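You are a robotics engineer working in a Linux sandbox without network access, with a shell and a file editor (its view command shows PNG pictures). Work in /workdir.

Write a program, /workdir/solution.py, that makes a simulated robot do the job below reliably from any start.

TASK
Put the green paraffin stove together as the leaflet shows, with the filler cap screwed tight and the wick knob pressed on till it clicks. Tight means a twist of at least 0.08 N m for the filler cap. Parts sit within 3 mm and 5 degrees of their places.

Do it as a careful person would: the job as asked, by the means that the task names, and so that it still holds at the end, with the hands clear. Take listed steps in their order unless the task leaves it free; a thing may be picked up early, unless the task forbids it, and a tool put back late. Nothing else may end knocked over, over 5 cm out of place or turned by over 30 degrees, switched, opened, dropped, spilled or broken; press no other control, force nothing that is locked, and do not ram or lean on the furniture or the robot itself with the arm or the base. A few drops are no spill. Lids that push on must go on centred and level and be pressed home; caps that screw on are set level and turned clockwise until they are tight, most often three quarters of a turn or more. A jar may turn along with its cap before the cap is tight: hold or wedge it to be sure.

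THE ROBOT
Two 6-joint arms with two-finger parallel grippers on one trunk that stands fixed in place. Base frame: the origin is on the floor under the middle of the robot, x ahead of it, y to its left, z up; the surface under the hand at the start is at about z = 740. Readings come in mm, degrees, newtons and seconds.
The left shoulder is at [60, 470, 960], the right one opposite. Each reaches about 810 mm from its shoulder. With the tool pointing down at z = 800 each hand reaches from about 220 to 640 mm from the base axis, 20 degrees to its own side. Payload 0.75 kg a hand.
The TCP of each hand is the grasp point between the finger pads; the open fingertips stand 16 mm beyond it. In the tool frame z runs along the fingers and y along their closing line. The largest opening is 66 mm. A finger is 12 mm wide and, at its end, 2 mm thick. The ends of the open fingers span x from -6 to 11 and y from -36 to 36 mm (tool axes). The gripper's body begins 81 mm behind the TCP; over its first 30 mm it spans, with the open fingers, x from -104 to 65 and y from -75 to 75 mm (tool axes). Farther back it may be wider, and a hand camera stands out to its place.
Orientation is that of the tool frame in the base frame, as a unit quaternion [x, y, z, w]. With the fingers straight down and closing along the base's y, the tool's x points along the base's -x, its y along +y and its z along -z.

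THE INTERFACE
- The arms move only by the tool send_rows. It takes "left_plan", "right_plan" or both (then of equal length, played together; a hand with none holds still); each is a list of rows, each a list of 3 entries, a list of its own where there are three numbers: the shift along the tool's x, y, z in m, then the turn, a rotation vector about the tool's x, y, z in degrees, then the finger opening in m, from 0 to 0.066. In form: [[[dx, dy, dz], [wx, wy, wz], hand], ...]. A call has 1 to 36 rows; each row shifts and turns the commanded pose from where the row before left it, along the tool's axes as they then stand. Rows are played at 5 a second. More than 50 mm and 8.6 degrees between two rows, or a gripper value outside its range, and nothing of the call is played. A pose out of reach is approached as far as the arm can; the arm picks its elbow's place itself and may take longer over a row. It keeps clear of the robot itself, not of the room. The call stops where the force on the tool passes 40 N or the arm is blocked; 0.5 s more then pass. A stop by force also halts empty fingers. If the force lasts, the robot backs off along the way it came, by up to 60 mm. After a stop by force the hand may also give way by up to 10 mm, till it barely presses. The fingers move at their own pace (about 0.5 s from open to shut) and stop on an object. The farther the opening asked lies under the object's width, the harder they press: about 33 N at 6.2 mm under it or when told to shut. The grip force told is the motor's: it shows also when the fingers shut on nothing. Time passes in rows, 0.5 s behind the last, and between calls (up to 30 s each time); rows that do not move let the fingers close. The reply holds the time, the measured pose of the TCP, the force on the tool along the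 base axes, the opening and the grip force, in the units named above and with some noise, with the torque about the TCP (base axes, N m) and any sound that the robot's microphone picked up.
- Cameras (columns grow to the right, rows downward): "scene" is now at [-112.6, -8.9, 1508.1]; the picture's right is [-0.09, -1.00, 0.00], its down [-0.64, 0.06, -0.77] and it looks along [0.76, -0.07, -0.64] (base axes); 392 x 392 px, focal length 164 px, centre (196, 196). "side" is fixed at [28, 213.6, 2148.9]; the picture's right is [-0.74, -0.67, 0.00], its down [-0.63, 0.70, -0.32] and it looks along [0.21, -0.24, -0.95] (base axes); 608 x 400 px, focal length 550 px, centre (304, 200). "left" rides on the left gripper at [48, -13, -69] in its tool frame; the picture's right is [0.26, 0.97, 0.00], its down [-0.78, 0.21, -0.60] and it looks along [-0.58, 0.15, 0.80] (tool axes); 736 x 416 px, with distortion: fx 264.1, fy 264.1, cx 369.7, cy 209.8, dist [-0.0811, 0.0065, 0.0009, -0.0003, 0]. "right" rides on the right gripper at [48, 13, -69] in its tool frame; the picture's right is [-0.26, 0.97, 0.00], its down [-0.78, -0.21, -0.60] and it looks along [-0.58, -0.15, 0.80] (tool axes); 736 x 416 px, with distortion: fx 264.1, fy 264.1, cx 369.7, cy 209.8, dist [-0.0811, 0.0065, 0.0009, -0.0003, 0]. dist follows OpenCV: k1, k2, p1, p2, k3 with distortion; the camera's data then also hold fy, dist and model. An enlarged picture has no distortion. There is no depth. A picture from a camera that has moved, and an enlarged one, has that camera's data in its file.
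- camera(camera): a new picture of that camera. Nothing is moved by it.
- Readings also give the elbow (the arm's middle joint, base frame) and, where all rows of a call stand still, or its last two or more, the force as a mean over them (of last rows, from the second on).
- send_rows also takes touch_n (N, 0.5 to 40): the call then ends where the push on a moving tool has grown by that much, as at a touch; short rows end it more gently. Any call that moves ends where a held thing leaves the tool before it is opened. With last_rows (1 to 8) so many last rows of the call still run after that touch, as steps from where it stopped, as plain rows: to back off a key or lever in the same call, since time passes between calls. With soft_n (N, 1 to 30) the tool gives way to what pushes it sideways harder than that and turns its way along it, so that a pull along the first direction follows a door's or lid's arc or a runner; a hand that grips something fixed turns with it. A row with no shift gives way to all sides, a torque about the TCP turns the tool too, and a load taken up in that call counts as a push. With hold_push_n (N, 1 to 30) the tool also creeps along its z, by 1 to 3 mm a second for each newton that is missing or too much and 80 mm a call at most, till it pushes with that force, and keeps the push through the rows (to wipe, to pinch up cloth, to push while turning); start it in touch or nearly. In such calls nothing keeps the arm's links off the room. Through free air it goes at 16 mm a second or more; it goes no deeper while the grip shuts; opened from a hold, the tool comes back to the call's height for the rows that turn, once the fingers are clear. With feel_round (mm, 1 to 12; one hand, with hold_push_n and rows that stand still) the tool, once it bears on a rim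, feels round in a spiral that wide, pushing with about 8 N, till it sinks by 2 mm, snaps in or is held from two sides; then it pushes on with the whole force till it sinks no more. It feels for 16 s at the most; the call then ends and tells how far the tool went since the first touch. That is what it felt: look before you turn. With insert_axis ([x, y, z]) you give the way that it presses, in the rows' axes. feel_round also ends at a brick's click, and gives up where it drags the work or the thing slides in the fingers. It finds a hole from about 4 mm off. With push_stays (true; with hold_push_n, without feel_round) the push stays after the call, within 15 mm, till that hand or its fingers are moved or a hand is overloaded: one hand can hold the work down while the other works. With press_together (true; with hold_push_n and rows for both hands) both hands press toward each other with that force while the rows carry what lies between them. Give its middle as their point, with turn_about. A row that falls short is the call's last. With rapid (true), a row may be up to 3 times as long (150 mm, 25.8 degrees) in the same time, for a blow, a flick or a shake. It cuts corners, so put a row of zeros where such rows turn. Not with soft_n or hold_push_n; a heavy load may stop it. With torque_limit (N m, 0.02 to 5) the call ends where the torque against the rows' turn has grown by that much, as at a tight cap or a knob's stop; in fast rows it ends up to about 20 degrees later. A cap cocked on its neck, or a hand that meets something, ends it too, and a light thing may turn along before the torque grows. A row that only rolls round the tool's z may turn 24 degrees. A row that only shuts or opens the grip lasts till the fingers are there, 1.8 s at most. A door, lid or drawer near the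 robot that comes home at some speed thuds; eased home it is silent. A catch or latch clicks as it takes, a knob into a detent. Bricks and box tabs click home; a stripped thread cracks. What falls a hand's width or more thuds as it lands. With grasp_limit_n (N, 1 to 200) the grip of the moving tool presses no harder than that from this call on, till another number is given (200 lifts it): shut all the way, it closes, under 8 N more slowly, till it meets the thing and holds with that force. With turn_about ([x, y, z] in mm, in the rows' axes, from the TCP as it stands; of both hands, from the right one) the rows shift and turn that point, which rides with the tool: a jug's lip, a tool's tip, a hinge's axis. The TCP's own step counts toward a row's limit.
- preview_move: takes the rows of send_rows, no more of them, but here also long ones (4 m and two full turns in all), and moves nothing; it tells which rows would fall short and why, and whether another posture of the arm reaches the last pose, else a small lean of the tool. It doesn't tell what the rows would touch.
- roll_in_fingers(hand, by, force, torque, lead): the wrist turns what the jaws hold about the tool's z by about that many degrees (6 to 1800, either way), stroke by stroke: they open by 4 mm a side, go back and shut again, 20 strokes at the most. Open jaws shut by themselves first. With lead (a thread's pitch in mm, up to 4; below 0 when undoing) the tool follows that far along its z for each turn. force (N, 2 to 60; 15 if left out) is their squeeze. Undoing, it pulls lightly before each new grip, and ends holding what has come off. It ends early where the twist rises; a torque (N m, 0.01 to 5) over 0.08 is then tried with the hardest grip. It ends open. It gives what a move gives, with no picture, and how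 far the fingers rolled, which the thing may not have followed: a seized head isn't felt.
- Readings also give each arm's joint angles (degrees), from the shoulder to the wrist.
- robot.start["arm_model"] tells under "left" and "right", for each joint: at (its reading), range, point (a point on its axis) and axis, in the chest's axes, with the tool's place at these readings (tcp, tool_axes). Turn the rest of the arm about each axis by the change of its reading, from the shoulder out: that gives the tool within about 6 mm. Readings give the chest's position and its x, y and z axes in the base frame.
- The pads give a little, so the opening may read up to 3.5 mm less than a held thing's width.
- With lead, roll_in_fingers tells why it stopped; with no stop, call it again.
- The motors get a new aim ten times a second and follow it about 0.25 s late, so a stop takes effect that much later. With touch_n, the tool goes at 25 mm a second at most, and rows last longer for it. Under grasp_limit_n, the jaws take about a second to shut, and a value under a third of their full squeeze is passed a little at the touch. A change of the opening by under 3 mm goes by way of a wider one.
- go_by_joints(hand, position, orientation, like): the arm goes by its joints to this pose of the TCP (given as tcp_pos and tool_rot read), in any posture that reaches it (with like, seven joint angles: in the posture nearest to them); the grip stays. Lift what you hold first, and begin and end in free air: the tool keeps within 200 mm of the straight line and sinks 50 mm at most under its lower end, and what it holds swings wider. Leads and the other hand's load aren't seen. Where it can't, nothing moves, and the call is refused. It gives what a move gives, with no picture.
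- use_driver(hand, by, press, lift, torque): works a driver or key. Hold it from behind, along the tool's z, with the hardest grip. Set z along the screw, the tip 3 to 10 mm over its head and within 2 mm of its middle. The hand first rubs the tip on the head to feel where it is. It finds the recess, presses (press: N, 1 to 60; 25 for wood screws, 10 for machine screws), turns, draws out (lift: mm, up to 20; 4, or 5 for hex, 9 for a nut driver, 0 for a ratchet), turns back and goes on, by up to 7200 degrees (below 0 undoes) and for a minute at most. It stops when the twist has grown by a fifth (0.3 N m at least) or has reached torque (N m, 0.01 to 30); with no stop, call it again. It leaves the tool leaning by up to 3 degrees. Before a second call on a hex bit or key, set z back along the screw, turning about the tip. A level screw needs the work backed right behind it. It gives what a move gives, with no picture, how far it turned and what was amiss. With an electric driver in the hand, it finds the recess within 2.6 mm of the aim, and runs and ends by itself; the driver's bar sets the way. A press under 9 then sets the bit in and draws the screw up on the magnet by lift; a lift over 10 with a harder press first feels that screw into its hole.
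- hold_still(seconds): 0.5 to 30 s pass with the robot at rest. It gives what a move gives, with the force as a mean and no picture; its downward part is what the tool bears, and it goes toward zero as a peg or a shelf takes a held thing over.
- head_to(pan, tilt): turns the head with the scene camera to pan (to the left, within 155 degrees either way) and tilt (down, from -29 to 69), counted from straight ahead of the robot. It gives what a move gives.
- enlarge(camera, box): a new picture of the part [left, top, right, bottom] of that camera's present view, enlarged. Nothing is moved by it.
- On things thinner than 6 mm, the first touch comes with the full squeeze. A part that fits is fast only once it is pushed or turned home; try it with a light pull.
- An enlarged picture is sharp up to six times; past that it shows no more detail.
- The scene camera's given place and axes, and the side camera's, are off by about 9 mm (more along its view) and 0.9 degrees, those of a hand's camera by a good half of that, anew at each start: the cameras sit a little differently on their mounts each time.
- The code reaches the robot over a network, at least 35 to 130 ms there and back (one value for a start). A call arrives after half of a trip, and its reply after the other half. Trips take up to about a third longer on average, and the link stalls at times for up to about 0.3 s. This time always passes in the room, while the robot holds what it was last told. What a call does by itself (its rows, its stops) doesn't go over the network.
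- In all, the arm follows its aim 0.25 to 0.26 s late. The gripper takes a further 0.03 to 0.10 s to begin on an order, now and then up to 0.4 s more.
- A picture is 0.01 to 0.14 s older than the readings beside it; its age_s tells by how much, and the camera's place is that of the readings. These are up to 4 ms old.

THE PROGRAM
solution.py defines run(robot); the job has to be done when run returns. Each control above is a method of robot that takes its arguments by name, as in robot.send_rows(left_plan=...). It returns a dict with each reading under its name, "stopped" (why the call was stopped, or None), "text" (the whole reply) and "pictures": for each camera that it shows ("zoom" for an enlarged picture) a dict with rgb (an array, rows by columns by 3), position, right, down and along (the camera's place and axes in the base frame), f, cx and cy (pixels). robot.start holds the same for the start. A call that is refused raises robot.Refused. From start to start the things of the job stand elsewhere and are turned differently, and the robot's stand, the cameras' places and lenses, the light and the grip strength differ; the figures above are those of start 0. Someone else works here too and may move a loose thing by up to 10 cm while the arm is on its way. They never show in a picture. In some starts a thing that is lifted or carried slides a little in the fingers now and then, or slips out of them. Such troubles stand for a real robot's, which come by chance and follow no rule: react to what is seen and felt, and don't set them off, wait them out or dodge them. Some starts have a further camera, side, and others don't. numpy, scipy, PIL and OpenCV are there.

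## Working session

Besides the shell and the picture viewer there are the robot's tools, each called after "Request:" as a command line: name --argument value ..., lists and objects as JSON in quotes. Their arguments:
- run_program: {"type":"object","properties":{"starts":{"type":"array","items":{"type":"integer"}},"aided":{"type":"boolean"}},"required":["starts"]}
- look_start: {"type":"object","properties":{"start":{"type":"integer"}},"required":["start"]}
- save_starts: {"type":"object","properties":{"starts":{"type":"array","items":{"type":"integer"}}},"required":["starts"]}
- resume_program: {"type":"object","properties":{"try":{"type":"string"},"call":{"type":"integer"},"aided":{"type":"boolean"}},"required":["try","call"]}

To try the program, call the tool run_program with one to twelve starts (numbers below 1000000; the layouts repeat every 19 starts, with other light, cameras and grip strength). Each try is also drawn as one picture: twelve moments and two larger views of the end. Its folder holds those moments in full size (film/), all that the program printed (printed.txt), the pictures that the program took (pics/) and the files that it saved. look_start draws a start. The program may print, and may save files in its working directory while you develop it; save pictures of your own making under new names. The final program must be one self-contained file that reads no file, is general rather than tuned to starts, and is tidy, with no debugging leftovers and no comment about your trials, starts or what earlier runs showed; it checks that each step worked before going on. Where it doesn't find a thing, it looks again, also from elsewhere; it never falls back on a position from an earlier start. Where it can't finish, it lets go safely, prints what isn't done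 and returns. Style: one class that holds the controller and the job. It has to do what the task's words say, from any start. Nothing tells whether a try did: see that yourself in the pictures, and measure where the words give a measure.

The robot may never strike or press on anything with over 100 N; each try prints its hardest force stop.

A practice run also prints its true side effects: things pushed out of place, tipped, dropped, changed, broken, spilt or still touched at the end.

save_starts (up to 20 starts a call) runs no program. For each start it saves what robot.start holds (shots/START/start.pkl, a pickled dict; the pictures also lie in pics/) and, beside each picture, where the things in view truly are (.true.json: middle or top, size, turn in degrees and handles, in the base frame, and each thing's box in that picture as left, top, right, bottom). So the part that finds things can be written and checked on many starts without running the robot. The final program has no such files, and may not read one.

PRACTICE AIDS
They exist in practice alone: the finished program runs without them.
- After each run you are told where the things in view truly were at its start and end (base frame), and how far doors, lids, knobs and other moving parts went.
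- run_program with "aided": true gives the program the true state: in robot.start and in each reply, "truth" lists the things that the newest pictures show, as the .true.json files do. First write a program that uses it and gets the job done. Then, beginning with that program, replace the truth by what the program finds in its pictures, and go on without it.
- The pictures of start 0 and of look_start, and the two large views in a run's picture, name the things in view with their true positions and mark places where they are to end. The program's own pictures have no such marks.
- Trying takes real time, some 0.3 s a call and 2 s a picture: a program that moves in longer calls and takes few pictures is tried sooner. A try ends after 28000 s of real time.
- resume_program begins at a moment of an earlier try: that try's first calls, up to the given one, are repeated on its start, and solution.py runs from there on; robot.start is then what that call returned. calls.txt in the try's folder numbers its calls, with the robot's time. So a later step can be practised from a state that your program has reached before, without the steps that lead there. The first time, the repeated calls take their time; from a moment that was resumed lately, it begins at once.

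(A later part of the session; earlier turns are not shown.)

```bash
cd /workdir; cat src/30_see.py src/40_cal.py
```

```text
    # -------------------------------------------------------------------- pictures

    def snap(self, arm, points=None):
        """Picture of the hand camera, enlarged on these points or showing all it can."""
        height, width = arm.lens["rgb"].shape[:2]
        low, high = np.zeros(2), np.array([width, height], float)
        if points is not None:
            c = apply(inverse(self.tool(arm) @ arm.mount), points)
            x = np.clip(c[:, :2] / np.maximum(c[:, 2:], 5), -1.6, 1.6)
            r2 = (x ** 2).sum(1, keepdims=True)
            k1, k2 = arm.lens.get("dist", (0, 0))[:2]
            u = x * (1 + k1 * r2 + k2 * r2 ** 2) * arm.lens["f"] + [arm.lens["cx"], arm.lens["cy"]]
            u = np.clip(u, low, high)
            half = high / 2 * np.clip((np.ptp(u, axis=0) / high).max(), 1 / 5, 1)
            middle = np.clip((u.min(0) + u.max(0)) / 2, half, high - half)
            low, high = middle - half, middle + half
        shot = self.listen(self.robot.enlarge(camera=arm.name, box=[int(round(v)) for v in np.r_[low, high]]))
        view = self.prepare(shot["pictures"]["zoom"])
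        view.arm, view.opening = arm, self.reply[arm.name + "_gripper_width"]
        view.q = self.backward(arm, view.pose @ inverse(arm.given_mount))
        if view.q is None:
            view.q = self.joints(arm)
        view.tool = self.tool(arm, view.q)
        view.pose = view.tool @ arm.mount
        return view

    def prepare(self, picture):
        image = cv2.GaussianBlur(np.asarray(picture["rgb"], np.float32), (0, 0), 0.8)
        green = (image[..., 1] - image[..., 0]) / (image.sum(2) + 40)
        return Record(image=image, green=green, f=picture["f"], pose=self.given_pose(picture),
                      centre=np.array([picture["cx"], picture["cy"]]) - 0.5,
                      size=np.array(image.shape[1::-1]), arm=None, clear=None)

    @staticmethod
    def pixels(view, points, T=None):
        """Where points (given in frame T) show in a view."""
        c = apply(inverse(view.pose) if T is None else inverse(view.pose) @ T, points)
        return c[..., :2] / np.maximum(c[..., 2:], 1.0) * view.f + view.centre

    @staticmethod
    def inside(view, u, margin=3):
        return np.all((u > margin) & (u < view.size - 1 - margin), axis=-1)

    @staticmethod
    def sample(image, u):
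        u = np.asarray(u, np.float32)
        flat = u.reshape(-1, u.shape[-2], 2)
        values = cv2.remap(image, flat, None, cv2.INTER_LINEAR, borderMode=cv2.BORDER_REPLICATE)
        return values.reshape(u.shape[:-1] + image.shape[2:])

    # ---------------------------------------------------------- outlines and fitting

    @staticmethod
    def behind_tubes(points, eye, tubes):
        """Which points these tubes hide from the eye (all in the tubes' frame)."""
        hidden = np.zeros(len(points), bool)
        ray = eye - points
        rise = np.where(np.abs(ray[:, 2]) < 1e-6, 1e-6, ray[:, 2])
        flat = np.maximum((ray[:, :2] ** 2).sum(1), 1e-9)
        for t in tubes:
            ends = np.sort([(t.low + 0.05 - points[:, 2]) / rise, (t.high - 0.05 - points[:, 2]) / rise], 0)
            first, last = np.maximum(ends[0], 0), np.minimum(ends[1], 1)
            start = points[:, :2] - t.at[:2]
            nearest = np.clip(-(start * ray[:, :2]).sum(1) / flat, first, last)
            r = [np.linalg.norm(start + s[:, None] * ray[:, :2], axis=1) for s in (nearest, first, last)]
            hidden |= (first < last) & (r[0] < t.radius - 0.1) & (np.maximum(r[1], r[2]) > t.bore + 0.1)
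        return hidden

    @staticmethod
    def behind_fingers(view, points):
        """Which points (base frame) the view's own fingers hide."""
        hidden = np.zeros(len(points), bool)
        if view.arm is None:
            return hidden
        to_tool = inverse(view.tool)
        for side in (-1, 1):
            fold = lambda p: apply(to_tool, p) * [1, side, 1] - [0, view.opening / 2, 0]
            here, there = (fold(p) @ FINGER_FACES[:, :3].T - FINGER_FACES[:, 3]
                           for p in (points, view.pose[:3, 3]))
            cross = here / np.where(np.abs(here - there) < 1e-9, 1e-9, here - there)
            enter = np.where((here > 0) & (there <= 0), cross, 0).max(1)
            leave = np.where((here <= 0) & (there > 0), cross, 1).min(1)
            hidden |= (enter < leave) & ~((here > 0) & (there > 0)).any(1)
        return hidden

    def outline(self, shape, T, view, screens=()):
        """Points and directions, in its own frame, of the edges that a shape at T shows."""
        eye = apply(inverse(T), view.pose[:3, 3])
        points, along = [], []
        for t in shape.tubes:
            for code, r, z in (("t", t.radius, t.high), ("i", t.bore, t.high), ("b", t.radius, t.low)):
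                if code in t.edges:
                    e = ring(int(14 + 7 * np.sqrt(r)))
                    points.append(t.at + r * e + UP * z)
                    along.append(np.cross(UP, e))
            to_eye = (eye - t.at)[:2]
            if "s" in t.edges and np.linalg.norm(to_eye) > 1.2 * t.radius:
                spread = np.degrees(np.arccos(t.radius / np.linalg.norm(to_eye)))
                count = int(3 + (t.high - t.low) / 3.5)
                heights = t.low + (t.high - t.low) * (np.arange(count) + 0.5) / count
                for angle in (-spread, spread):
                    foot = t.at + t.radius * turn(2, angle) @ unit(np.r_[to_eye, 0])
                    points.append(foot + np.outer(heights, UP))
                    along.append(np.tile(UP, (count, 1)))
        for a, b in shape.lines:
            count = int(4 + np.linalg.norm(b - a) / 2.5)
            points.append(a + np.outer((np.arange(count) + 0.5) / count, b - a))
            along.append(np.tile(unit(b - a), (count, 1)))
        points, along = np.concatenate(points), np.concatenate(along)
        world = apply(T, points)
        seen = self.inside(view, self.pixels(view, world)) & ~self.behind_tubes(points, eye, shape.tubes)
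        if shape.tubes:
            seen &= ~self.behind_fingers(view, world)
        for other, S in screens:
            seen &= ~self.behind_tubes(apply(inverse(S), world), apply(inverse(S), view.pose[:3, 3]), other.tubes)
        return points[seen], along[seen]

    def normals(self, view, points, along, T):
        u = self.pixels(view, points, T)
        tangent = unit(self.pixels(view, points + 0.1 * along, T) - u)
        return u, np.c_[tangent[:, 1], -tangent[:, 0]]

    def find_edges(self, view, u, normal, reach):
        """Offsets and strengths of the four clearest edges on each normal."""
        s = np.arange(-int(2 * reach) - 3, int(2 * reach) + 4) / 2
        tangent = np.c_[-normal[:, 1], normal[:, 0]]
        left, middle, right = (self.sample(view.image, (u + o * tangent)[:, None] + s[:, None] * normal[:, None])
                               for o in (-1.5, 0, 1.5))
        mean = (left + middle + right) / 3
        across = np.linalg.norm(mean[:, 4:] - mean[:, :-4], axis=2)
        sideways = np.linalg.norm(right - left, axis=2)[:, 3:-3] / 1.5
        a, b, c = across[:, :-2], across[:, 1:-1], across[:, 2:]
        strength = np.where((b >= a) & (b > c), np.maximum(b - 1.2 * sideways - 2, 0), 0)
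        offset = s[3:-3] + 0.25 * (a - c) / np.minimum(a - 2 * b + c, -1e-6)
        best = np.argsort(-strength, axis=1)[:, :4]
        return np.take_along_axis(offset, best, 1), np.take_along_axis(strength, best, 1)

    def edge_rows(self, shape, T, view, reach, screens):
        """For each point of the outline: how it moves with the pose, the edges within reach of
        it and their clarity, and that reach and the noise in pixels."""
        points, along = self.outline(shape, T, view, screens)
        if len(points) < 8:
            return None
        u, normal = self.normals(view, points, along, T)
        scale = view.f / np.linalg.norm(apply(T, points) - view.pose[:3, 3], axis=1)
        window = np.maximum(reach * scale, 1.8)
        offset, strength = self.find_edges(view, u, normal, window.max())
        J = np.stack([((self.pixels(view, points - shape.pivot, T @ pose(p=shape.pivot) @ nudge(e)) - u)
                       * normal).sum(1) / 0.01 for e in 0.01 * np.eye(6)], 1)
        return J, offset, strength / (strength + 12), window, 0.45 + 0.1 * scale

    def refine(self, shape, T, views, prior, spread, reaches, screens=()):
        """Pulls a shape's pose onto the edges in some views; spread is the doubt about the prior.
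        The support is the share of the outline that ends up on an edge."""
        stiffness, pivot = np.diag(1 / np.square(spread)), pose(p=shape.pivot)
        fit = Record(pose=T, support=0.0, count=0, information=np.zeros((6, 6)))
        for reach in reaches:
            rows = list(filter(None, (self.edge_rows(shape, fit.pose, view, reach, screens) for view in views)))
            if not rows:
                break
            J, offset, clarity, window, noise = map(np.concatenate, zip(*rows))
            strayed, d = difference(prior @ pivot, fit.pose @ pivot), np.zeros(6)
            for share in (0.6, 0.45, 0.3, 0.25, 0.2):
                miss = offset - (J @ d)[:, None]
                weight = clarity / (1 + (miss / np.maximum(share * window, noise)[:, None]) ** 2) ** 2
                pick = weight.argmax(1)[:, None]
                weight, found = (np.take_along_axis(v, pick, 1)[:, 0] for v in (weight, offset))
                weighted = J.T * (weight / (2 * noise) ** 2)
                fit.information = weighted @ J
                d = np.linalg.solve(fit.information + stiffness, weighted @ found - stiffness @ strayed)
            fit.pose = fit.pose @ pivot @ nudge(d) @ inverse(pivot)
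            on_edge = (np.abs(offset - (J @ d)[:, None]) < 1.5 * noise[:, None]) * np.minimum(2.5 * clarity, 1)
            fit.support, fit.count = on_edge.max(1).mean(), len(J)
        return fit

    # ----------------------------------------------------------------- calibration

    def ortho(self, view, image, height, corner, shape, step):
        """A picture laid onto a level plane, and the mask of what it covers."""
        x, y = np.meshgrid(*(corner[k] + step * np.arange(shape[k]) for k in (0, 1)), indexing="ij")
        points = np.dstack([x, y, np.full(x.shape, height)])
        u = self.pixels(view, points)
        return self.sample(image, u), self.inside(view, u), points

    def spot_tank(self, view, floor, around, reach):
        """Rough place of the tank, a green disc with a bare middle, and how well it matches."""
        step, half = 4.0, 31
        size = int(reach / step) + half
        corner = np.array(around[:2]) - step * size
        green, covered, _ = self.ortho(view, view.green, floor + 62, corner, (2 * size + 1,) * 2, step)
        r = step * np.hypot(*np.mgrid[-half:half + 1, -half:half + 1])
        zones = [(r < 46, -0.4), ((r > 60) & (r < 98), 0.5), ((r > 110) & (r < 122), -0.1)]
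        template = sum(weight * zone / zone.sum() for zone, weight in zones).astype(np.float32)
        greenness = (np.clip((green - 0.015) / 0.02, -1, 1) * covered).astype(np.float32)
        score = cv2.matchTemplate(greenness, template, cv2.TM_CCORR)
        peak = np.unravel_index(score.argmax(), score.shape)
        return np.r_[corner + step * (np.array(peak) + half), floor], score.max()

    def find_tank(self):
        """Finds the tank roughly with the head camera, turning the head if need be."""
        floor = 740.0 + BOARD_THICKNESS
        for pan, tilt in ((5, 52), (35, 50), (-30, 50), (0, 35)):
            self.reply = self.robot.head_to(pan=pan, tilt=tilt)
            size = self.robot.start["pictures"]["scene"]["rgb"].shape[0]
            shot = self.robot.enlarge(camera="scene", box=[size // 4] * 2 + [3 * size // 4] * 2)
            place, score = self.spot_tank(self.prepare(shot["pictures"]["zoom"]), floor, (480, 0), 520)
            if score > 0.55:
                self.tank = self.board = pose(p=place)
                return
        raise Trouble("the tank isn't to be seen")

    @staticmethod
    def aim(arm, target, R, distance):
        """Tool pose of orientation R whose camera sees the target between the fingertips."""
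        sight = R @ arm.mount[:3, :3] @ unit(np.array([0.05, -0.27, 1]) * [-arm.side, 1, 1])
        return pose(R, target - distance * sight - R @ arm.mount[:3, 3]), sight

    def calibration_postures(self, arm, count):
        """Postures, as unlike each other as may be, that look at the tank from safely above."""
        target, columns, found = apply(self.tank, [0, 0, 65]), self.ground(), []
        for _ in range(6000):
            heading, lean, roll = self.random.uniform([-180, 0, -180], [180, 50, 180])
            R = turn(2, heading) @ turn(1, lean) @ turn(2, roll) @ TOOL_DOWN
            distance = self.random.uniform(190, 420)
            T, sight = self.aim(arm, target, R, distance)
            q = self.solve(arm, T, 6)
            if q is not None and sight[2] < -0.55 and self.clearance(arm, T, columns) > 35:
                found.append((distance, q))
        if len(found) < count:
            raise Trouble("the %s hand can't get a look at the tank" % arm.name)
        found = np.array([q for _, q in sorted(found, key=lambda f: f[0])[:max(len(found) // 2, count)]])
        scaled = found * [1.5, 1, 0.7, 1, 0.8, 0.3]
        chosen = [np.abs(found[:, 3:6:2]).sum(1).argmin()]
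        while len(chosen) < count:
            chosen.append(np.linalg.norm(scaled[:, None] - scaled[chosen], axis=2).min(1).argmax())
        return sorted(found[chosen], key=lambda q: q[5])

    def sight_tank(self, arm, doubt):
        """Fits the tank in a new picture, however far off the arm's model still is."""
        edge = apply(self.tank, np.r_[ring(12) * (108 + doubt) + UP * 50, ring(12) * 85 + UP * 90])
        view = self.snap(arm, edge)
        place, score = self.spot_tank(view, self.tank[2, 3], self.tank[:3, 3], 90)
        start, fits = pose(self.tank[:3, :3], place), []
        for yaw in sorted(range(-49, 50, 7), key=abs):
            T = start @ pose(turn(2, yaw))
            fits.append(self.refine(TANK_SHAPE, T, [view], T, [20, 20, 20, 6, 6, 6],
                                    (9, 7, 5, 4, 3, 2, 1.5, 1, 0.6, 0.5)))
            if fits[-1].support > 0.75 or score < 0.3:
                break
        return view, max(fits, key=lambda fit: fit.support)

    def sight_fingers(self, arm):
        """Ties the camera to the fingers, by their edges in its picture."""
        view = self.snap(arm, apply(self.tool(arm), block((-12, 16), (-48, 48), (-15, 20))))
        shape = finger_shape(view.opening)
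        fit = self.refine(shape, view.tool, [view], view.tool, [2.5, 2.5, 2, 0.7, 0.7, 2.5],
                          (4, 3, 2, 1.2, 0.7, 0.4, 0.3))
        if fit.support > 0.6:
            self.add_sighting(view, fit, shape)

    def calibrate(self):
        """Finds the joints' true zeros, the cameras' true mounts and the tank's pose."""
        self.sightings, self.rough_tank, self.model = [], self.tank, np.zeros(40)
        for arm in self.arms:
            good = 0
            for q in self.calibration_postures(arm, 11):
                self.travel(arm, q)
                view, fit = self.sight_tank(arm, 45 if good < 3 else 12)
                if fit.support > 0.62 and fit.count > 200:
                    good += 1
                    self.add_sighting(view, fit, TANK_SHAPE)
                    if good in (5, 7):
                        self.sight_fingers(arm)
            if good < 5:
                raise Trouble("the %s hand camera can't make out the tank" % arm.name)

    def add_sighting(self, view, fit, shape):
        pivot = pose(p=shape.pivot)
        doubt = np.linalg.inv(fit.information + 1e-4 * np.eye(6)) + np.diag(np.square([0.25] * 3 + [0.08] * 3))
        self.sightings.append(Record(arm=view.arm, q=view.q, shape=shape, pivot=pivot,
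                                     seen=inverse(view.pose) @ fit.pose @ pivot,
                                     whiten=np.linalg.inv(np.linalg.cholesky(doubt))))
        self.adjust()

    def set_model(self, x):
        self.tank = self.board = self.rough_tank @ pose(turn(2, x[3]), x[:3])
        for arm, v in zip(self.arms, x[4:].reshape(2, 18)):
            arm.offsets, arm.mount = v[:6], arm.given_mount @ nudge(v[6:12])
            arm.base = pose(p=arm.shoulder) @ nudge(v[12:]) @ pose(p=-arm.shoulder)

    def misfits(self, x):
        self.set_model(x)
        return np.array([s.whiten @ difference(
            (self.tool(s.arm, s.q) if s.shape is TANK_SHAPE else np.eye(4)) @ s.arm.mount @ s.seen,
            (self.tank if s.shape is TANK_SHAPE else np.eye(4)) @ s.pivot) for s in self.sightings])

    def adjust(self):
        """Robust least squares of the model over all sightings."""
        per_arm = [1.5, 1.0, 1.2, 3, 2.5, 3] + [4, 4, 6, 1.2, 1.2, 1.2] + [1.5, 1.5, 1.5, 0.15, 0.15, 0.1]
        stiffness = np.diag(1 / np.square([40, 40, 10, 8] + 2 * per_arm))
        x = self.model
        for step in range(5):
            r = self.misfits(x)
            if step in (0, 2):
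                J = np.stack([(self.misfits(x + e) - r).ravel() / 0.01 for e in 0.01 * np.eye(40)], 1)
            weight = np.repeat(1 / (1 + (r ** 2).sum(1) / 16) if step > 1 else np.ones(len(r)), 6)
            x = x - np.linalg.solve((J.T * weight) @ J + stiffness, (J.T * weight) @ r.ravel() + stiffness @ x)
        self.model = x
        self.set_model(x)
```

```bash
cd /workdir; cat src/50_plan.py src/60_find.py
```

```text
    # ---------------------------------------------------------------- keeping clear

    def things(self, without=None):
        """The shapes and poses of the tank and of all parts found."""
        things = [(TANK_SHAPE, self.tank)] if without is not TANK_SHAPE else []
        return things + [(part.kind.shape, self.place_of(part)) for part in self.parts
                         if part.pose is not None and part is not without]

    def place_of(self, part):
        for arm in self.arms:
            if arm.held is part:
                return self.tool(arm) @ arm.grip
        return part.pose

    def obstacles(self, without=None):
        """All that stands on the board, the tank's chocks and the posts' holders included."""
        return self.columns(self.things(without) + [(CHOCKS, self.board)] + [(HOLDER, T) for T in self.holders])

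    @staticmethod
    def columns(things):
        """Shapes as upright columns: x, y, radius, bore and top of each."""
        columns = []
        for shape, T in things:
            slant = np.hypot(T[0, 2], T[1, 2])
            for t in shape.tubes:
                count = int(slant * (t.high - t.low) / 8)
                for height in np.linspace(*sorted((t.high, t.low), reverse=bool(T[2, 2] > 0)), count + 1):
                    x, y, z = apply(T, t.at + UP * height)
                    columns.append((x, y, t.radius, t.bore * (count == 0), z + slant * t.radius))
        return np.array(columns)

    def ground(self, without=None):
        """The obstacles; while a part is missing, all ground counts as being as high as a post."""
        if all(part.pose is not None for part in self.parts):
            return self.obstacles(without)
        return np.r_[self.obstacles(without), [[*self.tank[:2, 3], 520, 0, self.tank[2, 3] + 115]]]

    def levels(self, points):
        """The height of the surface under each point: the tank's deck, the board or the table."""
        flat = apply(inverse(self.board), points)[:, :2]
        off_board = np.any((flat < BOARD[:, 0]) | (flat > BOARD[:, 1]), axis=1)
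        on_tank = np.linalg.norm(flat, axis=1) < TANK[1].radius
        return self.tank[2, 3] + DECK * on_tank - BOARD_THICKNESS * off_board

    def room(self, points, columns):
        """The least distance from these points to the columns, the leaflet or the robot's own ledge."""
        r = np.hypot(points[:, :1] - columns[:, 0], points[:, 1:2] - columns[:, 1])
        beside = np.maximum(r - columns[:, 2], np.where(columns[:, 3] > 0, columns[:, 3] - r, -99))
        above = points[:, 2:] - columns[:, 4]
        distance = np.where((beside > 0) & (above > 0), np.hypot(beside, above), np.maximum(beside, above))
        x, y, z = apply(inverse(self.board), points).T
        leaflet = np.max([215 + 0.33 * z - x, np.abs(y) - 290, z - 265], axis=0)
        ledge = np.hypot(*np.maximum(points[:, ::2] - LEDGE, 0).T) - LEDGE_ROOM
        return min(distance.min(), leaflet.min(), ledge.min())

    @staticmethod
    def finger_points(opening):
        return FINGER_POINTS + np.outer(np.repeat([-1, 1], len(FINGER_POINTS) // 2), [0, opening / 2, 0])

    @staticmethod
    def hull(kind):
        """Points around a part, in its own frame."""
        return np.concatenate([t.at + t.radius * ring(int(3 + t.radius / 2.5)) + UP * z
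                               for t in kind.shape.tubes[:4] for z in (t.low, t.high)])

    def clearance(self, arm, T, columns):
        """Room around the hand, and around what it holds, at this tool pose."""
        points = [self.finger_points(arm.opening if arm.held is None else arm.held.kind.width), BODY_POINTS]
        if arm.held is not None:
            points.append(apply(arm.grip, self.hull(arm.held.kind)))
        points = apply(T, np.concatenate(points))
        return min(self.room(points, columns), points[:, 2].min() - self.tank[2, 3])

    def raised(self, arm, q, height):
        """Path from a posture that lifts the tool without turning it, drawing in where the reach ends."""
        T, path = self.tool(arm, q), [q]
        inward = unit((arm.shoulder - T[:3, 3] + WRIST * T[:3, 2]) * [1, 1, 0])
        for rise in np.linspace(0, height, int(height / 16) + 2)[1:] if height > 1 else []:
            for _ in range(25):
                q = self.solve(arm, lifted(T, rise), -5)
                if q is not None:
                    path.append(q)
                    break
                T = pose(p=3 * inward) @ T
        return path

    def free_height(self, arm, q, columns, ends):
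        """The least height, at or over a posture, with room to travel; near the ends of the way,
        given as pose and clearance, less room will do."""
        best = (-TRAVEL_ROOM / 2, None)
        for T in (self.tool(arm, above) for above in self.raised(arm, q, 300)):
            wanted = min([TRAVEL_ROOM] + [room - 2 + 0.3 * np.linalg.norm((T - E)[:2, 3])
                                          + 18 * np.abs(T - E)[:3, :3].max() for E, room in ends])
            spare = self.clearance(arm, T, columns) - wanted
            if spare >= 0:
                return T[2, 3]
            if spare > best[0]:
                best = (spare, T[2, 3])
        if best[1] is None:
            raise Trouble("there is no free way for the %s hand" % arm.name)
        return best[1]

    def travel(self, arm, goal):
        """Goes to a posture through free air, no higher than it takes to clear what is in the way."""
        self.make_way(arm)
        columns, start, pace = self.ground(arm.held), self.joints(arm), 30 if arm.held is None else 18
        ends = [(T, self.clearance(arm, T, columns)) for T in (self.tool(arm, start), self.tool(arm, goal))]
        line = [start] + self.sweep(arm, [start, goal], pace)
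        heights = np.array([self.free_height(arm, q, columns, ends) for q in line])
        heights = np.max([heights, np.r_[heights[1:], 0], np.r_[0, heights[:-1]]], axis=0)
        heights = np.minimum(np.maximum.accumulate(heights), np.maximum.accumulate(heights[::-1])[::-1])
        lifts = [self.raised(arm, q, height - self.tool(arm, q)[2, 3]) for q, height in zip(line, heights)]
        corners = lifts[0] + [lift[-1] for lift in lifts] + lifts[-1][::-1]
        self.follow(arm, self.sweep(arm, corners, 1.3 * pace))

    def make_way(self, arm):
        """Parks the other arm before this one moves."""
        other = self.arms[arm is self.arms[0]]
        if self.active is other:
            self.travel(other, PARKED)
        self.active = arm

    # ------------------------------------------------------------- choosing a grasp

    @staticmethod
    def grasp(hold, heading, lean, cant):
        """Tool pose in a part's frame, leaning towards the heading (the camera on its low side) and canted sideways."""
        return pose(turn(2, heading)) @ pose(turn(1, -lean) @ turn(0, cant) @ TOOL_DOWN, hold) @ pose(p=-PAD)

    @staticmethod
    def headings(kind, hold, place, leeway):
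        """The ways, in its own frame, that a hand may lean towards a part at this place."""
        if kind is SUPPORT:
            return np.array([60, 180, 300]) + (0 if hold[0] > 0 else 180)
        downhill = np.degrees(np.arctan2(-place[2, 1], -place[2, 0])) * (tilt(place) > 10)
        steps = (180, 12) if LYING < tilt(place) < UPSIDE_DOWN else (12, 4)
        return downhill + np.arange(0, 360, steps[leeway > 0])

    def strain(self, arm, kind, T, rise, columns, leeway=0.0):
        """How awkward a tool pose is to work at, and to leave straight upward; inf if impossible."""
        lean, slope = 180 - tilt(T), abs(T[2, 1])
        straddles = slope ** 2 < 1 - ((kind.width + 2.5) / (kind.width + kind.gap)) ** 2
        postures = [self.solve(arm, T, -min(leeway, 3)) if lean < 75 and straddles else None]
        if postures[0] is None:
            return np.inf
        postures.append(self.solve(arm, lifted(T, rise), -2 - min(leeway, 3)))
        if postures[1] is None:
            return np.inf
        body = apply(T, BODY_POINTS)
        fingers = apply(T, self.finger_points(kind.width + min(kind.gap, NARROW_GAP)))
        room = leeway + min(self.room(fingers, columns), self.room(body, columns) - 4,
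                            body[:, 2].min() - self.tank[2, 3] - 4)
        if room < 2 or (self.levels(fingers) - fingers[:, 2]).max() > 1.5 + leeway:
            return np.inf
        q = np.array(postures)
        slack = np.minimum(q - JOINT_LOW, JOINT_HIGH - q).min()
        stretch = max(EASY_ELBOW - q[:, 2].min(), 0)
        return (60 / min(room, 20) + 1.2 * max(8 - slack, 0) + stretch / 2.5 + (stretch / 9) ** 2
                + abs(q[0, 3]) / 12 + abs(q[0, 5]) / 60 + lean / 10 + (lean / 30) ** 4 + 40 * slope)

    def distrust(self, T):
        """What it costs that grasps like this one have failed."""
        return sum(15 for failed in self.failed_grasps if np.abs(difference(failed, T)).max() < 12)

    def options(self, part, place, rise, leeway=0.0):
        """For each arm, hold and lean, the best grasp to handle the part with at this place.  A part
        that has fallen over is taken at leans that allow the hand to stand it up.  With leeway,
        the margins shrink, the hold is higher and the hand may be canted."""
        kind, columns, found = part.kind, self.obstacles(part), {}
        span = 175 if tilt(part.pose) > UPSIDE_DOWN else 90
        leans = range(-span, span + 1, 5) if tilt(part.pose) > LYING else range(0, kind.lean + 1, 5)
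        cants = (0, -11, 11) if leeway > 2 else (0,)
        for arm, hold, lean in product(self.arms, kind.holds, leans):
            grasps = np.array([self.grasp(hold + UP * leeway, heading, lean, cant) for cant in cants
                               for heading in self.headings(kind, hold, place, leeway)])
            costs = [self.strain(arm, kind, T, rise, columns, leeway) + self.distrust(T) for T in place @ grasps]
            if min(costs) < np.inf:
                found[arm.name, hold, lean] = Record(arm=arm, grasp=grasps[np.argmin(costs)], lean=lean,
                                                     cost=min(costs))
        return found

    @staticmethod
    def pair(picks, puts):
        """The cheapest way to pick up and put down with one grasp, and what it costs."""
        costs = {key: pick.cost + puts[key].cost for key, pick in picks.items() if key in puts}
        key = min(costs, key=costs.get, default=None)
        return (np.inf, None) if key is None else (costs[key], picks[key])

    def free_spots(self, part, radius):
        """Places on the board, between the two arms, with so much room for a part."""
        columns, spots = self.obstacles(part) * [1, 1, 1, 0, 1], []
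        inset = min(radius, 45) + 8
        for x in np.arange(BOARD[0][0] + inset, BOARD[0][1] - inset, 12):
            for y in np.arange(BOARD[1][0] + inset, BOARD[1][1] - inset, 12):
                place = self.board @ pose(p=(x, y, 0))
                far = max(np.linalg.norm((place[:3, 3] - arm.shoulder)[:2]) for arm in self.arms)
                room = self.room(place[None, :3, 3], columns) - radius
                if room > 10:
                    spots.append((far - 2.5 * min(room, 40), place))
        chosen = []
        for _, place in sorted(spots, key=lambda spot: spot[0]):
            if len(chosen) < 5 and all(np.linalg.norm((place - other)[:2, 3]) > 45 for other in chosen):
                chosen.append(place)
        return chosen

    def plan(self, part, seat):
        """The grasp for the next move of a part, and the spot to relay it by, if it needs one.
        A part that is upside down is first to be laid on its side, and from there stood on the board."""
        upside_down = tilt(part.pose) > UPSIDE_DOWN
        if upside_down:
            seat = next(iter(self.free_spots(part, part.kind.rim[0])), seat)
        for leeway in (0.0, 1.5, 3.0, 4.5):
            picks = self.options(part, part.pose, self.way_out(part, part.pose), leeway)
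            puts = self.options(part, seat, self.way_out(part, seat))
            if part.kind is CAP and not upside_down:
                least = min((abs(put.lean) for put in puts.values()), default=0)
                puts = {key: put for key, put in puts.items() if put.lean == least}
            best, spot = self.pair(picks, puts), None
            for place in self.relay_places(part) if picks and best[0] > RELAY_COST + 12 else ():
                there = self.options(part, place, 25)
                first, second = self.pair(picks, there), self.pair(there, puts)
                cost = max(first[0], second[0]) + RELAY_COST * (1 + part.relays)
                if cost < best[0]:
                    best, spot = (cost, first[1]), place
            if best[1] is not None:
                break
        return Record(part=part, cost=best[0], way=best[1], spot=spot)

    def relay_places(self, part):
        """Poses on the board to leave a part in: standing, or lying another way if it has fallen over."""
        radius, length = part.kind.rim
        places = self.free_spots(part, radius)
        for spot in self.free_spots(part, np.hypot(radius, length / 2))[:3] if tilt(part.pose) > LYING else ():
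            places += [tipped(heading, 90, spot[:3, 3] + UP * radius, length / 2) for heading in range(0, 360, 30)]
        return places

    def way_out(self, part, place):
        """How far a part at this place must rise straight up to be free of what is around it."""
        columns = self.obstacles(part)
        off_axis = np.hypot(*(columns[:, :2] - place[:2, 3]).T)
        near = off_axis < part.kind.rim[0] + np.maximum(4, (columns[:, 2] + 2) * (columns[:, 3] == 0))
        return np.r_[columns[near, 4] - place[2, 3], 0].max() + 14

    # ------------------------------------------------------------ finding the parts

    def look_at(self, target, earlier):
        """Takes a free hand to where it sees the target, from a side unlike the earlier views'."""
        columns, choices = self.ground(), []
        for arm, roll, lean, distance in product((arm for arm in self.arms if arm.held is None),
                                                 (0, -35, 35, -70, 70, -110, 110), range(-30, 31, 10),
                                                 (278, 313, 348, 398, 458)):
            toward = np.degrees(np.arctan2(*(target - arm.shoulder)[1::-1]))
            T, sight = self.aim(arm, target, turn(2, toward + roll) @ turn(1, -lean) @ TOOL_DOWN, distance)
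            q = self.solve(arm, T, 3)
            if q is not None:
                alike = sum(max(0, 1 - angle_between(sight, target - view.pose[:3, 3]) / 45) for view in earlier)
                choices.append((abs(angle_between(sight, -UP) - 15) / 20 + distance / 120 + 5 * alike
                                + abs(roll) / 200 + 0.8 * (arm is not self.active), arm, T, q))
        for _, arm, T, q in sorted(choices, key=lambda choice: choice[0]):
            if self.clearance(arm, T, columns) > TRAVEL_ROOM:
                self.travel(arm, q)
                if arm.opening < FULL_OPENING:
                    self.set_fingers(arm, FULL_OPENING)
                return arm
        raise Trouble("no hand can get a look at a place")

    def view_field(self, target, earlier):
        """A picture of the ground around a target, from a side not yet used for it."""
        arm = self.look_at(target, [view for view in earlier if np.allclose(view.target, target, atol=30)])
        view = self.snap(arm, target + block((-105, 105), (-105, 105), (-25, 55)))
        view.target = target
        return view

    @staticmethod
    def own_spread(T, spread):
        """Doubts along and about the base axes, in the axes of T."""
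        return np.sqrt(np.square(spread).reshape(2, 3) @ T[:3, :3] ** 2).ravel()

    def measure(self, part, view, guess, spread, reach=3.0):
        """Fits a part near a guessed pose; a poor fit is tried again a wall's thickness aside."""
        spread = self.own_spread(guess, spread)
        reaches = [r for r in (9, 6, 4, 3, 2, 1.3, 0.8, 0.5, 0.35) if r <= reach]
        shape, screens = part.kind.shape, self.things(part) + [(HOLDER, guess)] * part.in_holder
        fit = self.refine(shape, guess, [view], guess, spread, reaches, screens)
        for _ in range(2):
            if not 0.22 < fit.support < 0.68:
                break
            other = max((self.refine(shape, fit.pose @ pose(p=shift), [view], guess, spread, reaches[-4:], screens)
                         for shift in np.r_[1.9 * ring(5), [2.2 * UP, -2.2 * UP]]), key=lambda fit: fit.support)
            if other.support < fit.support + 0.02:
                break
            fit = other
        return fit

    def search(self, part, view, guesses, spread):
        """The three best fits that come of many guesses."""
        rough = [self.refine(part.kind.shape, T, [view], T, self.own_spread(T, spread), (3, 2, 1.3, 0.8, 0.5),
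                             self.things(part)) for T in guesses]
        return [self.measure(part, view, fit.pose, spread, 1.3)
                for fit in sorted(rough, key=lambda fit: -fit.support)[:3]]

    def close_up(self, arm, part, margin=6):
        points = self.hull(part.kind)
        return self.snap(arm, apply(self.place_of(part), points + margin * unit(points - part.kind.shape.pivot)))
```

```bash
cd /workdir; cat src/62_locate.py; cat src/80_job.py src/90_run.py
```

```text
    def clear_view(self, view):
        """Mask of the pixels that the view's own fingers leave free."""
        if view.clear is None:
            u = np.dstack(np.meshgrid(*(np.arange(2, n, 4) for n in view.size)))
            rays = np.dstack([(u - view.centre) / view.f, np.ones(u.shape[:2])])
            hidden = self.behind_fingers(view, apply(view.pose, 300 * rays.reshape(-1, 3)))
            hidden = cv2.dilate(hidden.reshape(u.shape[:2]).astype(np.float32), np.ones((3, 3)))
            view.clear = 1 - cv2.resize(hidden, tuple(int(n) for n in view.size))
        return view.clear

    @staticmethod
    def field(image, feature, step):
        """How strongly a picture shows, at each place, a perforation, a streak of bare steel or an
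        edge; edges are complex numbers with twice their normals' angles."""
        if feature == "dots":
            shade = cv2.GaussianBlur(np.log(image.sum(2) + 30), (0, 0), 0.8)
            xx, yy, xy = (cv2.Sobel(shade, -1, *order) / 8 for order in ((2, 0), (0, 2), (1, 1)))
            pit = cv2.dilate(np.maximum(xx + yy - np.hypot(xx - yy, 2 * xy), 0), np.ones((5, 5)))
            return pit ** 2 / (pit ** 2 + 0.012 ** 2)
        if feature == "steel":
            pallor = np.log((image[..., 2] + 20) / (image[..., 0] + 20))
            streak = cv2.morphologyEx(pallor, cv2.MORPH_TOPHAT, np.ones((13, 13)))
            return streak ** 2 / (streak ** 2 + 0.15 ** 2)
        slope = cv2.Sobel(image, -1, 0, 1) + 1j * cv2.Sobel(image, -1, 1, 0)
        return (slope ** 2).sum(2) / ((np.abs(slope) ** 2).sum(2) + (30 * step) ** 2)

    @staticmethod
    def stencil(kind, heading, step):
        """The field of a part seen from above, standing or else lying along a heading; what
        lies around a lying part counts against it."""
        radius, length = kind.rim
        half = int((radius if heading is None else np.hypot(radius + 8, length + 5)) / step) + 3
        x, y = step * np.mgrid[-half:half + 1, -half:half + 1]
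        near = lambda distance: np.exp(-np.square(distance / step))
        if heading is None:
            band = near(np.hypot(x, y) - radius) * np.exp(2j * np.arctan2(y, x))
            return band / np.abs(band).sum()
        axis = np.exp(1j * np.radians(heading))
        along, across = np.abs(((x + 1j * y) / axis).real), np.abs(((x + 1j * y) / axis).imag)
        if kind.name in MARKINGS:
            beyond = np.maximum(along - MARKINGS[kind.name][1] / 2, across - radius + 1)
            inner, outer = beyond < 0, np.abs(beyond - 5) < 3
            return inner / inner.sum() - 0.7 * outer / outer.sum()
        inner, outer = along < length / 2, np.abs(along - 0.75 * length - 5) < length / 4
        return near(across - radius) * (0.7 * outer - inner) * axis ** 2 / (near(across - radius) * inner).sum()

    def candidates(self, part, views, level, lying=False):
        """The free places on a level where a part's stencils match best: match, place, heading."""
        radius, length = part.kind.rim
        feature = MARKINGS[part.kind.name][0] if lying and part.kind.name in MARKINGS else "edges"
        headings = range(0, 180, 5) if lying else [None]
        step = 1.0 if lying or radius < 20 else 1.5
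        height = level + (length if not lying else radius if feature == "edges" else 1.7 * radius)
        corner = apply(self.board, [20, 0, 0])[:2] - SEARCHED - radius
        shape = tuple((2 * (SEARCHED + radius) / step).astype(int))
        blend = lambda a, b: cv2.filter2D(np.float32(a), -1, np.float32(b), borderType=cv2.BORDER_CONSTANT)
        field, weight = np.zeros(shape, complex), np.zeros(shape)
        for view in views:
            image, covered, points = self.ortho(view, view.image, height, corner, shape, step)
            sight = points - view.pose[:3, 3]
            trust = covered * self.sample(self.clear_view(view), self.pixels(view, points)) * unit(sight)[..., 2] ** 4
            field += trust * self.field(image, feature, step)
            weight += trust
        matches = []
        for stencil in (self.stencil(part.kind, heading, step) for heading in headings):
            match = blend(field.real, stencil.real) + blend(field.imag, stencil.imag)
            matches.append(match / (0.35 + blend(weight, np.abs(stencil) / np.abs(stencil).sum())))
        score = cv2.GaussianBlur(cv2.dilate(np.max(matches, 0), np.ones((3, 3))), (0, 0), 0.7)
        peaks = np.argwhere((score == cv2.dilate(score, np.ones((9, 9)))) & (score > 0.08))
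        columns, found = self.columns(self.things(part)), []
        columns = columns[columns[:, 4] > level + 1]
        for i, j in sorted(peaks, key=lambda peak: -score[tuple(peak)]):
            place = np.r_[corner + step * np.array([i, j]), level]
            foot = place + np.r_[radius * ring(12) * (not lying), [UP]] - 10 * UP
            free = self.room(foot, columns) > -min(4, radius / 3)
            if len(found) < 10 and free and level in self.levels(place + 8 * ring(4)):
                found.append((score[i, j], place, headings[np.argmax([match[i, j] for match in matches])]))
        return found

    def confirm(self, part, views, T):
        """Fits a part near T in each view that shows it; the support is that of all of them."""
        fits = [self.measure(part, view, T, [2.5, 2.5, 0.6, 0.3, 0.3, 4], 3) for view in views]
        agreed = sum(fit.support * fit.count for fit in fits) / (sum(fit.count for fit in fits) + 10)
        return Record(pose=max(fits, key=lambda fit: fit.support ** 2 * fit.count).pose, support=agreed)

    def turn_of_holes(self, views, place):
        """The turn of the pot support at which its three holes show the wood beneath."""
        total = np.zeros(360)
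        for view in views:
            u = self.pixels(view, place + SOCKET_CIRCLE * ring(360) + UP)
            warmth = self.sample(view.image, u[None])[0] @ [1, 0, -1]
            spot = warmth - np.maximum(np.roll(warmth, 7), np.roll(warmth, -7))
            total += np.maximum(spot, 0) * self.inside(view, u)
        return (total + np.roll(total, 1) + np.roll(total, -1)).reshape(3, 120).sum(0).argmax()

    def spot_standing(self, part, views, levels):
        """The fit of a part standing on one of these levels or on its seat, if the views show it so."""
        places = [(match, place) for level in levels for match, place, _ in self.candidates(part, views, level)]
        if part.goal is not None:
            rises = (-6, -3) * (part.kind is CAP) + (0, 3, part.kind.entry)
            places += [(0.3, apply(self.tank @ part.goal, UP * rise)) for rise in rises]
        best, found = 0.87, None
        for match, place in sorted(places, key=lambda place: -place[0]):
            if match + 0.8 > best:
                yaw = self.turn_of_holes(views, place) if part.kind is SUPPORT else 0
                fit = self.confirm(part, views, pose(turn(2, yaw), place))
                if fit.support > 0.44 and match + fit.support > best:
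                    best, found = match + fit.support, fit
        return found

    def cocked_poses(self, part):
        """Poses of a part that has caught on the edge of its seat."""
        if part.goal is None:
            return []
        angle = min(np.degrees(part.kind.entry / part.kind.rim[0] / 2), 10)
        return [self.tank @ lifted(part.goal, part.kind.entry / 2) @ tipped(heading, angle, (0, 0, 0), 0)
                @ pose(p=(offset, 0, 0)) @ pose(turn(2, -heading))
                for offset in (2, 7, 12) for heading in range(0, 360, 30)]

    def spot_fallen(self, part, views, levels):
        """The fit of a part lying or leaning on one of these levels or on its seat, if the views show it so."""
        (radius, length), guesses = part.kind.rim, [(0.3, T, 6) for T in self.cocked_poses(part)]
        middle = max(t.high for t in part.kind.shape.tubes) / 2
        for level in levels:
            for match, place, heading in self.candidates(part, views, level, True)[:3]:
                guesses += [(match, tipped(heading + end, 90, place + UP * radius, middle + shift), 2)
                            for end in range(0, 360, 90 if part.kind is WIDE else 180)
                            for shift in ((-7, 0) if part.kind is POST else (0,)) if match > 0.25]
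            for match, place, _ in self.candidates(part, views, level)[:3] if length < 20 else ():
                guesses += [(match, tipped(heading, 25, place + UP * (length + 5), length), 10)
                            for heading in range(0, 360, 60)]
        fits = []
        for match, T, doubt in guesses:
            fit = self.refine(part.kind.shape, T, views, T, self.own_spread(T, [4, 4, doubt / 2.5, doubt, doubt, 4]),
                              (6, 5, 4, 3, 2, 1.5, 1), self.things(part))
            fits.append((match / 2 + fit.support * fit.count / (fit.count + 60), match, fit.pose))
        fits = [(match, self.confirm(part, views, T)) for _, match, T in sorted(fits, key=lambda fit: -fit[0])[:4]]
        fits = [(match / 2 + fit.support, fit) for match, fit in fits if fit.support > 0.35]
        score, fit = max(fits, key=lambda fit: fit[0], default=(0, None))
        return fit if score > 0.65 else None

    def locate(self, part, views, thorough):
        """Gives a part the pose at which the views show it; a thorough search allows for a fall."""
        levels = self.tank[2, 3] + np.array([0, -BOARD_THICKNESS, DECK] if thorough else [0])
        fits = [self.spot_standing(part, views, levels)]
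        if thorough and not (fits[0] and fits[0].support > 0.72):
            fits.append(self.spot_fallen(part, views, levels))
        if any(fits):
            part.pose = max(filter(None, fits), key=lambda fit: fit.support).pose

    def look_around(self, part, target, views):
        """Looks for a part, standing or fallen, in two more pictures of what is around a target."""
        part.pose = None
        for _ in range(2):
            views.append(self.view_field(target, views))
        self.locate(part, views[-2:], True)

    def missing(self):
        return sorted((part for part in self.parts if part.pose is None), key=lambda part: -part.kind.rim[0])

    def find_parts(self):
        """Looks for the missing parts around their last places and all over the board, from new sides each time."""
        fields, views = [apply(self.board, field) for field in FIELDS], []
        for _ in range(4):
            for part in self.missing():
                if part.last is not None:
                    self.look_around(part, part.last, views)
            if not self.missing():
                break
            for target in fields[::-1] if self.active is self.arms[0] else fields:
                views.append(self.view_field(target, views))
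            for thorough in (False, True):
                for part in self.missing():
                    self.locate(part, views, thorough)
                    if thorough and part.pose is not None:
                        self.look_around(part, apply(part.pose, UP * part.kind.rim[1] / 2), [])
        for part in self.missing():
            print("The %s isn't to be found." % part.kind.name)
            return False
        self.holders = self.holders or [part.pose for part in self.parts if part.in_holder]
        return True

    def lose(self, part):
        """Notes that a part isn't where it was thought to be, and where to look for it first."""
        place = self.place_of(part)[:3, 3]
        over_tank = self.levels(place[None])[0] > self.tank[2, 3]
        height = part.kind.seat + part.kind.rim[1] / 2 if over_tank else 25
        part.pose, part.last = None, np.r_[place[:2], self.tank[2, 3] + height]

    # ---------------------------------------------------------- screwing the cap on

    def roll_room(self, arm, direction):
        """How far the hand can roll clockwise (1) or back (-1)."""
        return JOINT_HIGH[5] - 3 - direction * arm.side * self.joints(arm)[5]

    def roll(self, arm, angle, pace, **options):
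        """Rolls the hand clockwise; returns the twist against that, in N m."""
        self.turn_joints(arm, np.r_[np.zeros(5), arm.side * angle], int(abs(angle) / pace) + 1, **options)
        return self.reply[arm.name + "_ft_torque"][2]

    def twist(self, arm):
        """The twist that the cap resists with, over a few slow degrees."""
        return np.mean([self.roll(arm, 1, 0.6) for _ in range(5)][1:]) - ROLL_FRICTION

    def stroke(self, arm):
        """Turns the held cap as far as the wrist goes; returns its twist if it got tight on the way."""
        for _ in range(12):
            if self.roll_room(arm, 1) < 8 or not self.grips(arm):
                break
            try:
                resists, trials = self.roll(arm, min(self.roll_room(arm, 1), 56), 8.1, torque_limit=0.1) > 0.09, 3
            except Trouble:
                resists, trials = True, 1
            while resists and self.grips(arm) and self.roll_room(arm, 1) > -4:
                twist, trials = self.twist(arm), trials - 1
                resists = twist > CAP_TWIST
                if resists and trials == 0:
                    return twist
        return None

    def on_neck(self, cap):
        """The cap's pose on its thread, as near as may be to where it is thought to be."""
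        height = np.clip((self.place_of(cap) - self.tank)[2, 3], CAP_HOME, CAP.seat)
        return self.tank @ pose(p=(*NECK, height))

    def centre_on(self, arm, cap, within, heights):
        """Sets the open hand upright around the cap."""
        R, axis = self.tool(arm)[:3, :3], UP * (PAD[2] + CAP.holds[0][2])
        R = swing(R[:, 2], -UP) @ R
        self.settle(arm, pose(R, cap.pose[:3, 3] - R @ axis), axis, within, heights)

    def regrip(self, arm):
        """Opens, rolls back, and takes the cap anew on the hand's own axis."""
        cap = arm.held
        self.release(arm)
        cap.pose = self.on_neck(cap)
        self.centre_on(arm, cap, 5, (-2, 5))
        self.roll(arm, -self.roll_room(arm, -1), 22)
        self.resight(arm, cap, [2.5, 2.5, 3, 0.5, 0.5, 1], 4)
        self.centre_on(arm, cap, 1, (-1, 1.5))
        arm.grip, arm.held = inverse(self.tool(arm)) @ cap.pose, cap

    def screw_on(self, arm):
        """Turns the held cap clockwise till it is tight and all the way down."""
        cap = arm.held
        for _ in range(8):
            askew = np.hypot(*arm.grip[:2, 3]) > 2 or angle_between(arm.grip[:3, 2], -UP) > 3
            if askew or self.roll_room(arm, 1) < 60 or not self.grips(arm):
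                self.regrip(arm)
            self.set_fingers(arm, 0, grasp_limit_n=CAP_GRIP)
            self.bear_down(arm, 3)
            twist = self.stroke(arm)
            if twist is not None:
                arm.grip = inverse(self.tool(arm)) @ self.on_neck(cap)
                self.check_grip(arm)
                if apply(inverse(self.tank), self.place_of(cap)[:3, 3])[2] < CAP_HOME + 2.2:
                    print("The filler cap is tight at %.2f N m." % twist)
                    return
                self.roll(arm, -self.roll_room(arm, -1), 10)
        raise Trouble("the filler cap doesn't screw down")

    # --------------------------------------------------------------------- the job

    def fetch(self, kind, seat):
        """Takes a part of this kind in the hand that can seat it, by way of the board if need be."""
        for _ in range(5):
            plan = min((self.plan(part, self.tank @ seat) for part in self.parts
                        if part.kind is kind and not part.seated), key=lambda plan: plan.cost)
            if plan.way is None:
                self.lose(plan.part)
                break
            self.pick(plan.part, plan.way)
            if plan.spot is None:
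                return
            self.set_down(plan.way.arm, plan.spot)
            plan.part.relays += 1
        raise Trouble("no arm can take the %s to its place" % kind.name)

    def on_thread(self, part):
        """Whether this is the cap, on its neck and too low to be lifted off."""
        x, y, z = apply(inverse(self.tank), self.place_of(part)[:3, 3])
        return part.kind is CAP and np.hypot(x - NECK[0], y - NECK[1]) < 6 and 55 < z < CAP.seat - 1

    def inspect(self, arm, part, seat):
        """Checks in new pictures that a part which was let go sits in its place."""
        self.resight(arm, part, [3, 3, 3, 2, 2, 3], 4)
        place, middle = self.see_tank(arm) @ seat, UP * part.kind.rim[1] / 2
        if (np.linalg.norm(apply(part.pose, middle) - apply(place, middle)) > 2.7
                or angle_between(part.pose[:3, 2], place[:3, 2]) > 3.5):
            raise Trouble("the %s doesn't sit right" % part.kind.name)

    def fit(self, kind, seat):
        """One try at a step of the leaflet, from whatever state the last one left."""
        cap = self.parts[0]
        if kind is CAP and self.on_thread(cap):
            ways = self.options(cap, cap.pose, 20).values()
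            if not ways:
                raise Trouble("no arm can get at the filler cap on its neck")
            self.seize(cap, min(ways, key=lambda way: (way.lean, way.cost)))
        else:
            if self.active.held is None:
                self.fetch(kind, seat)
            self.insert(self.active, seat)
        arm, part = self.active, self.active.held
        if kind is CAP:
            self.screw_on(arm)
        part.seated = kind in FASTENED
        self.let_go(arm)
        if kind not in FASTENED:
            self.inspect(arm, part, seat)
        part.seated = True

    def back_off(self, keep):
        """After a mishap: frees the hand upward; a part still in it is kept or stood on the board."""
        arm, part = self.active, self.active.held
        self.anchor(arm)
        if part is not None and part.kind is KNOB and self.clicked:
            part.seated, part.pose = True, self.tank @ pose(p=(*SPINDLE, KNOB.seat))
        if part is not None and not self.grips(arm):
            if not part.seated:
                self.lose(part)
            arm.held = None
        elif part is not None and (part.seated or self.on_thread(part)):
            self.release(arm)
        if arm.held is None:
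            self.set_fingers(arm, max(arm.opening, self.reply[arm.name + "_gripper_width"] + 8))
        self.glide(arm, self.tool(arm, self.raised(arm, self.joints(arm), 40)[-1]), 10)
        if arm.held is not None and not keep:
            self.put_aside(arm)

    def put_aside(self, arm):
        for place in self.relay_places(arm.held):
            if self.best_spin(arm, place) is not None:
                return self.set_down(arm, place)
        raise Trouble("there is no place to leave the %s" % arm.held.kind.name)

    def mount(self, step):
        """Does a step of the leaflet, recovering from mishaps; False if it can't be done."""
        kind, at = STEPS[step]
        for attempt in range(10):
            try:
                if not self.find_parts():
                    break
                self.fit(kind, pose(p=(*at, kind.seat)))
            except (Trouble, self.robot.Refused) as trouble:
                print("%s: %s" % (kind.name, trouble))
                self.recover(keep=attempt % 2 == 0)
            if sum(part.seated for part in self.parts) > step:
                if kind is KNOB:
                    print("The wick knob is pressed home; %s click was heard." % ("its" if self.clicked else "no"))
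                return True
        if self.active.held is not None:
            self.recover(keep=False)
        return False

    def recover(self, keep):
        for _ in range(3):
            try:
                return self.back_off(keep)
            except (Trouble, self.robot.Refused) as trouble:
                print("backing off: %s" % trouble)

    def assemble(self):
        done = 0
        try:
            for arm in self.arms:
                self.anchor(arm)
                self.follow(arm, self.sweep(arm, [self.joints(arm), PARKED]))
            self.find_tank()
            self.calibrate()
            while done < len(STEPS) and self.mount(done):
                done += 1
            self.travel(self.active, PARKED)
        except (Trouble, self.robot.Refused) as trouble:
            print(trouble)
        if done < len(STEPS):
            print("Not fitted: " + ", ".join(kind.name for kind, _ in STEPS[done:]))
        else:
            print("The stove is assembled.")


def run(robot):
    StoveAssembler(robot).assemble()
```

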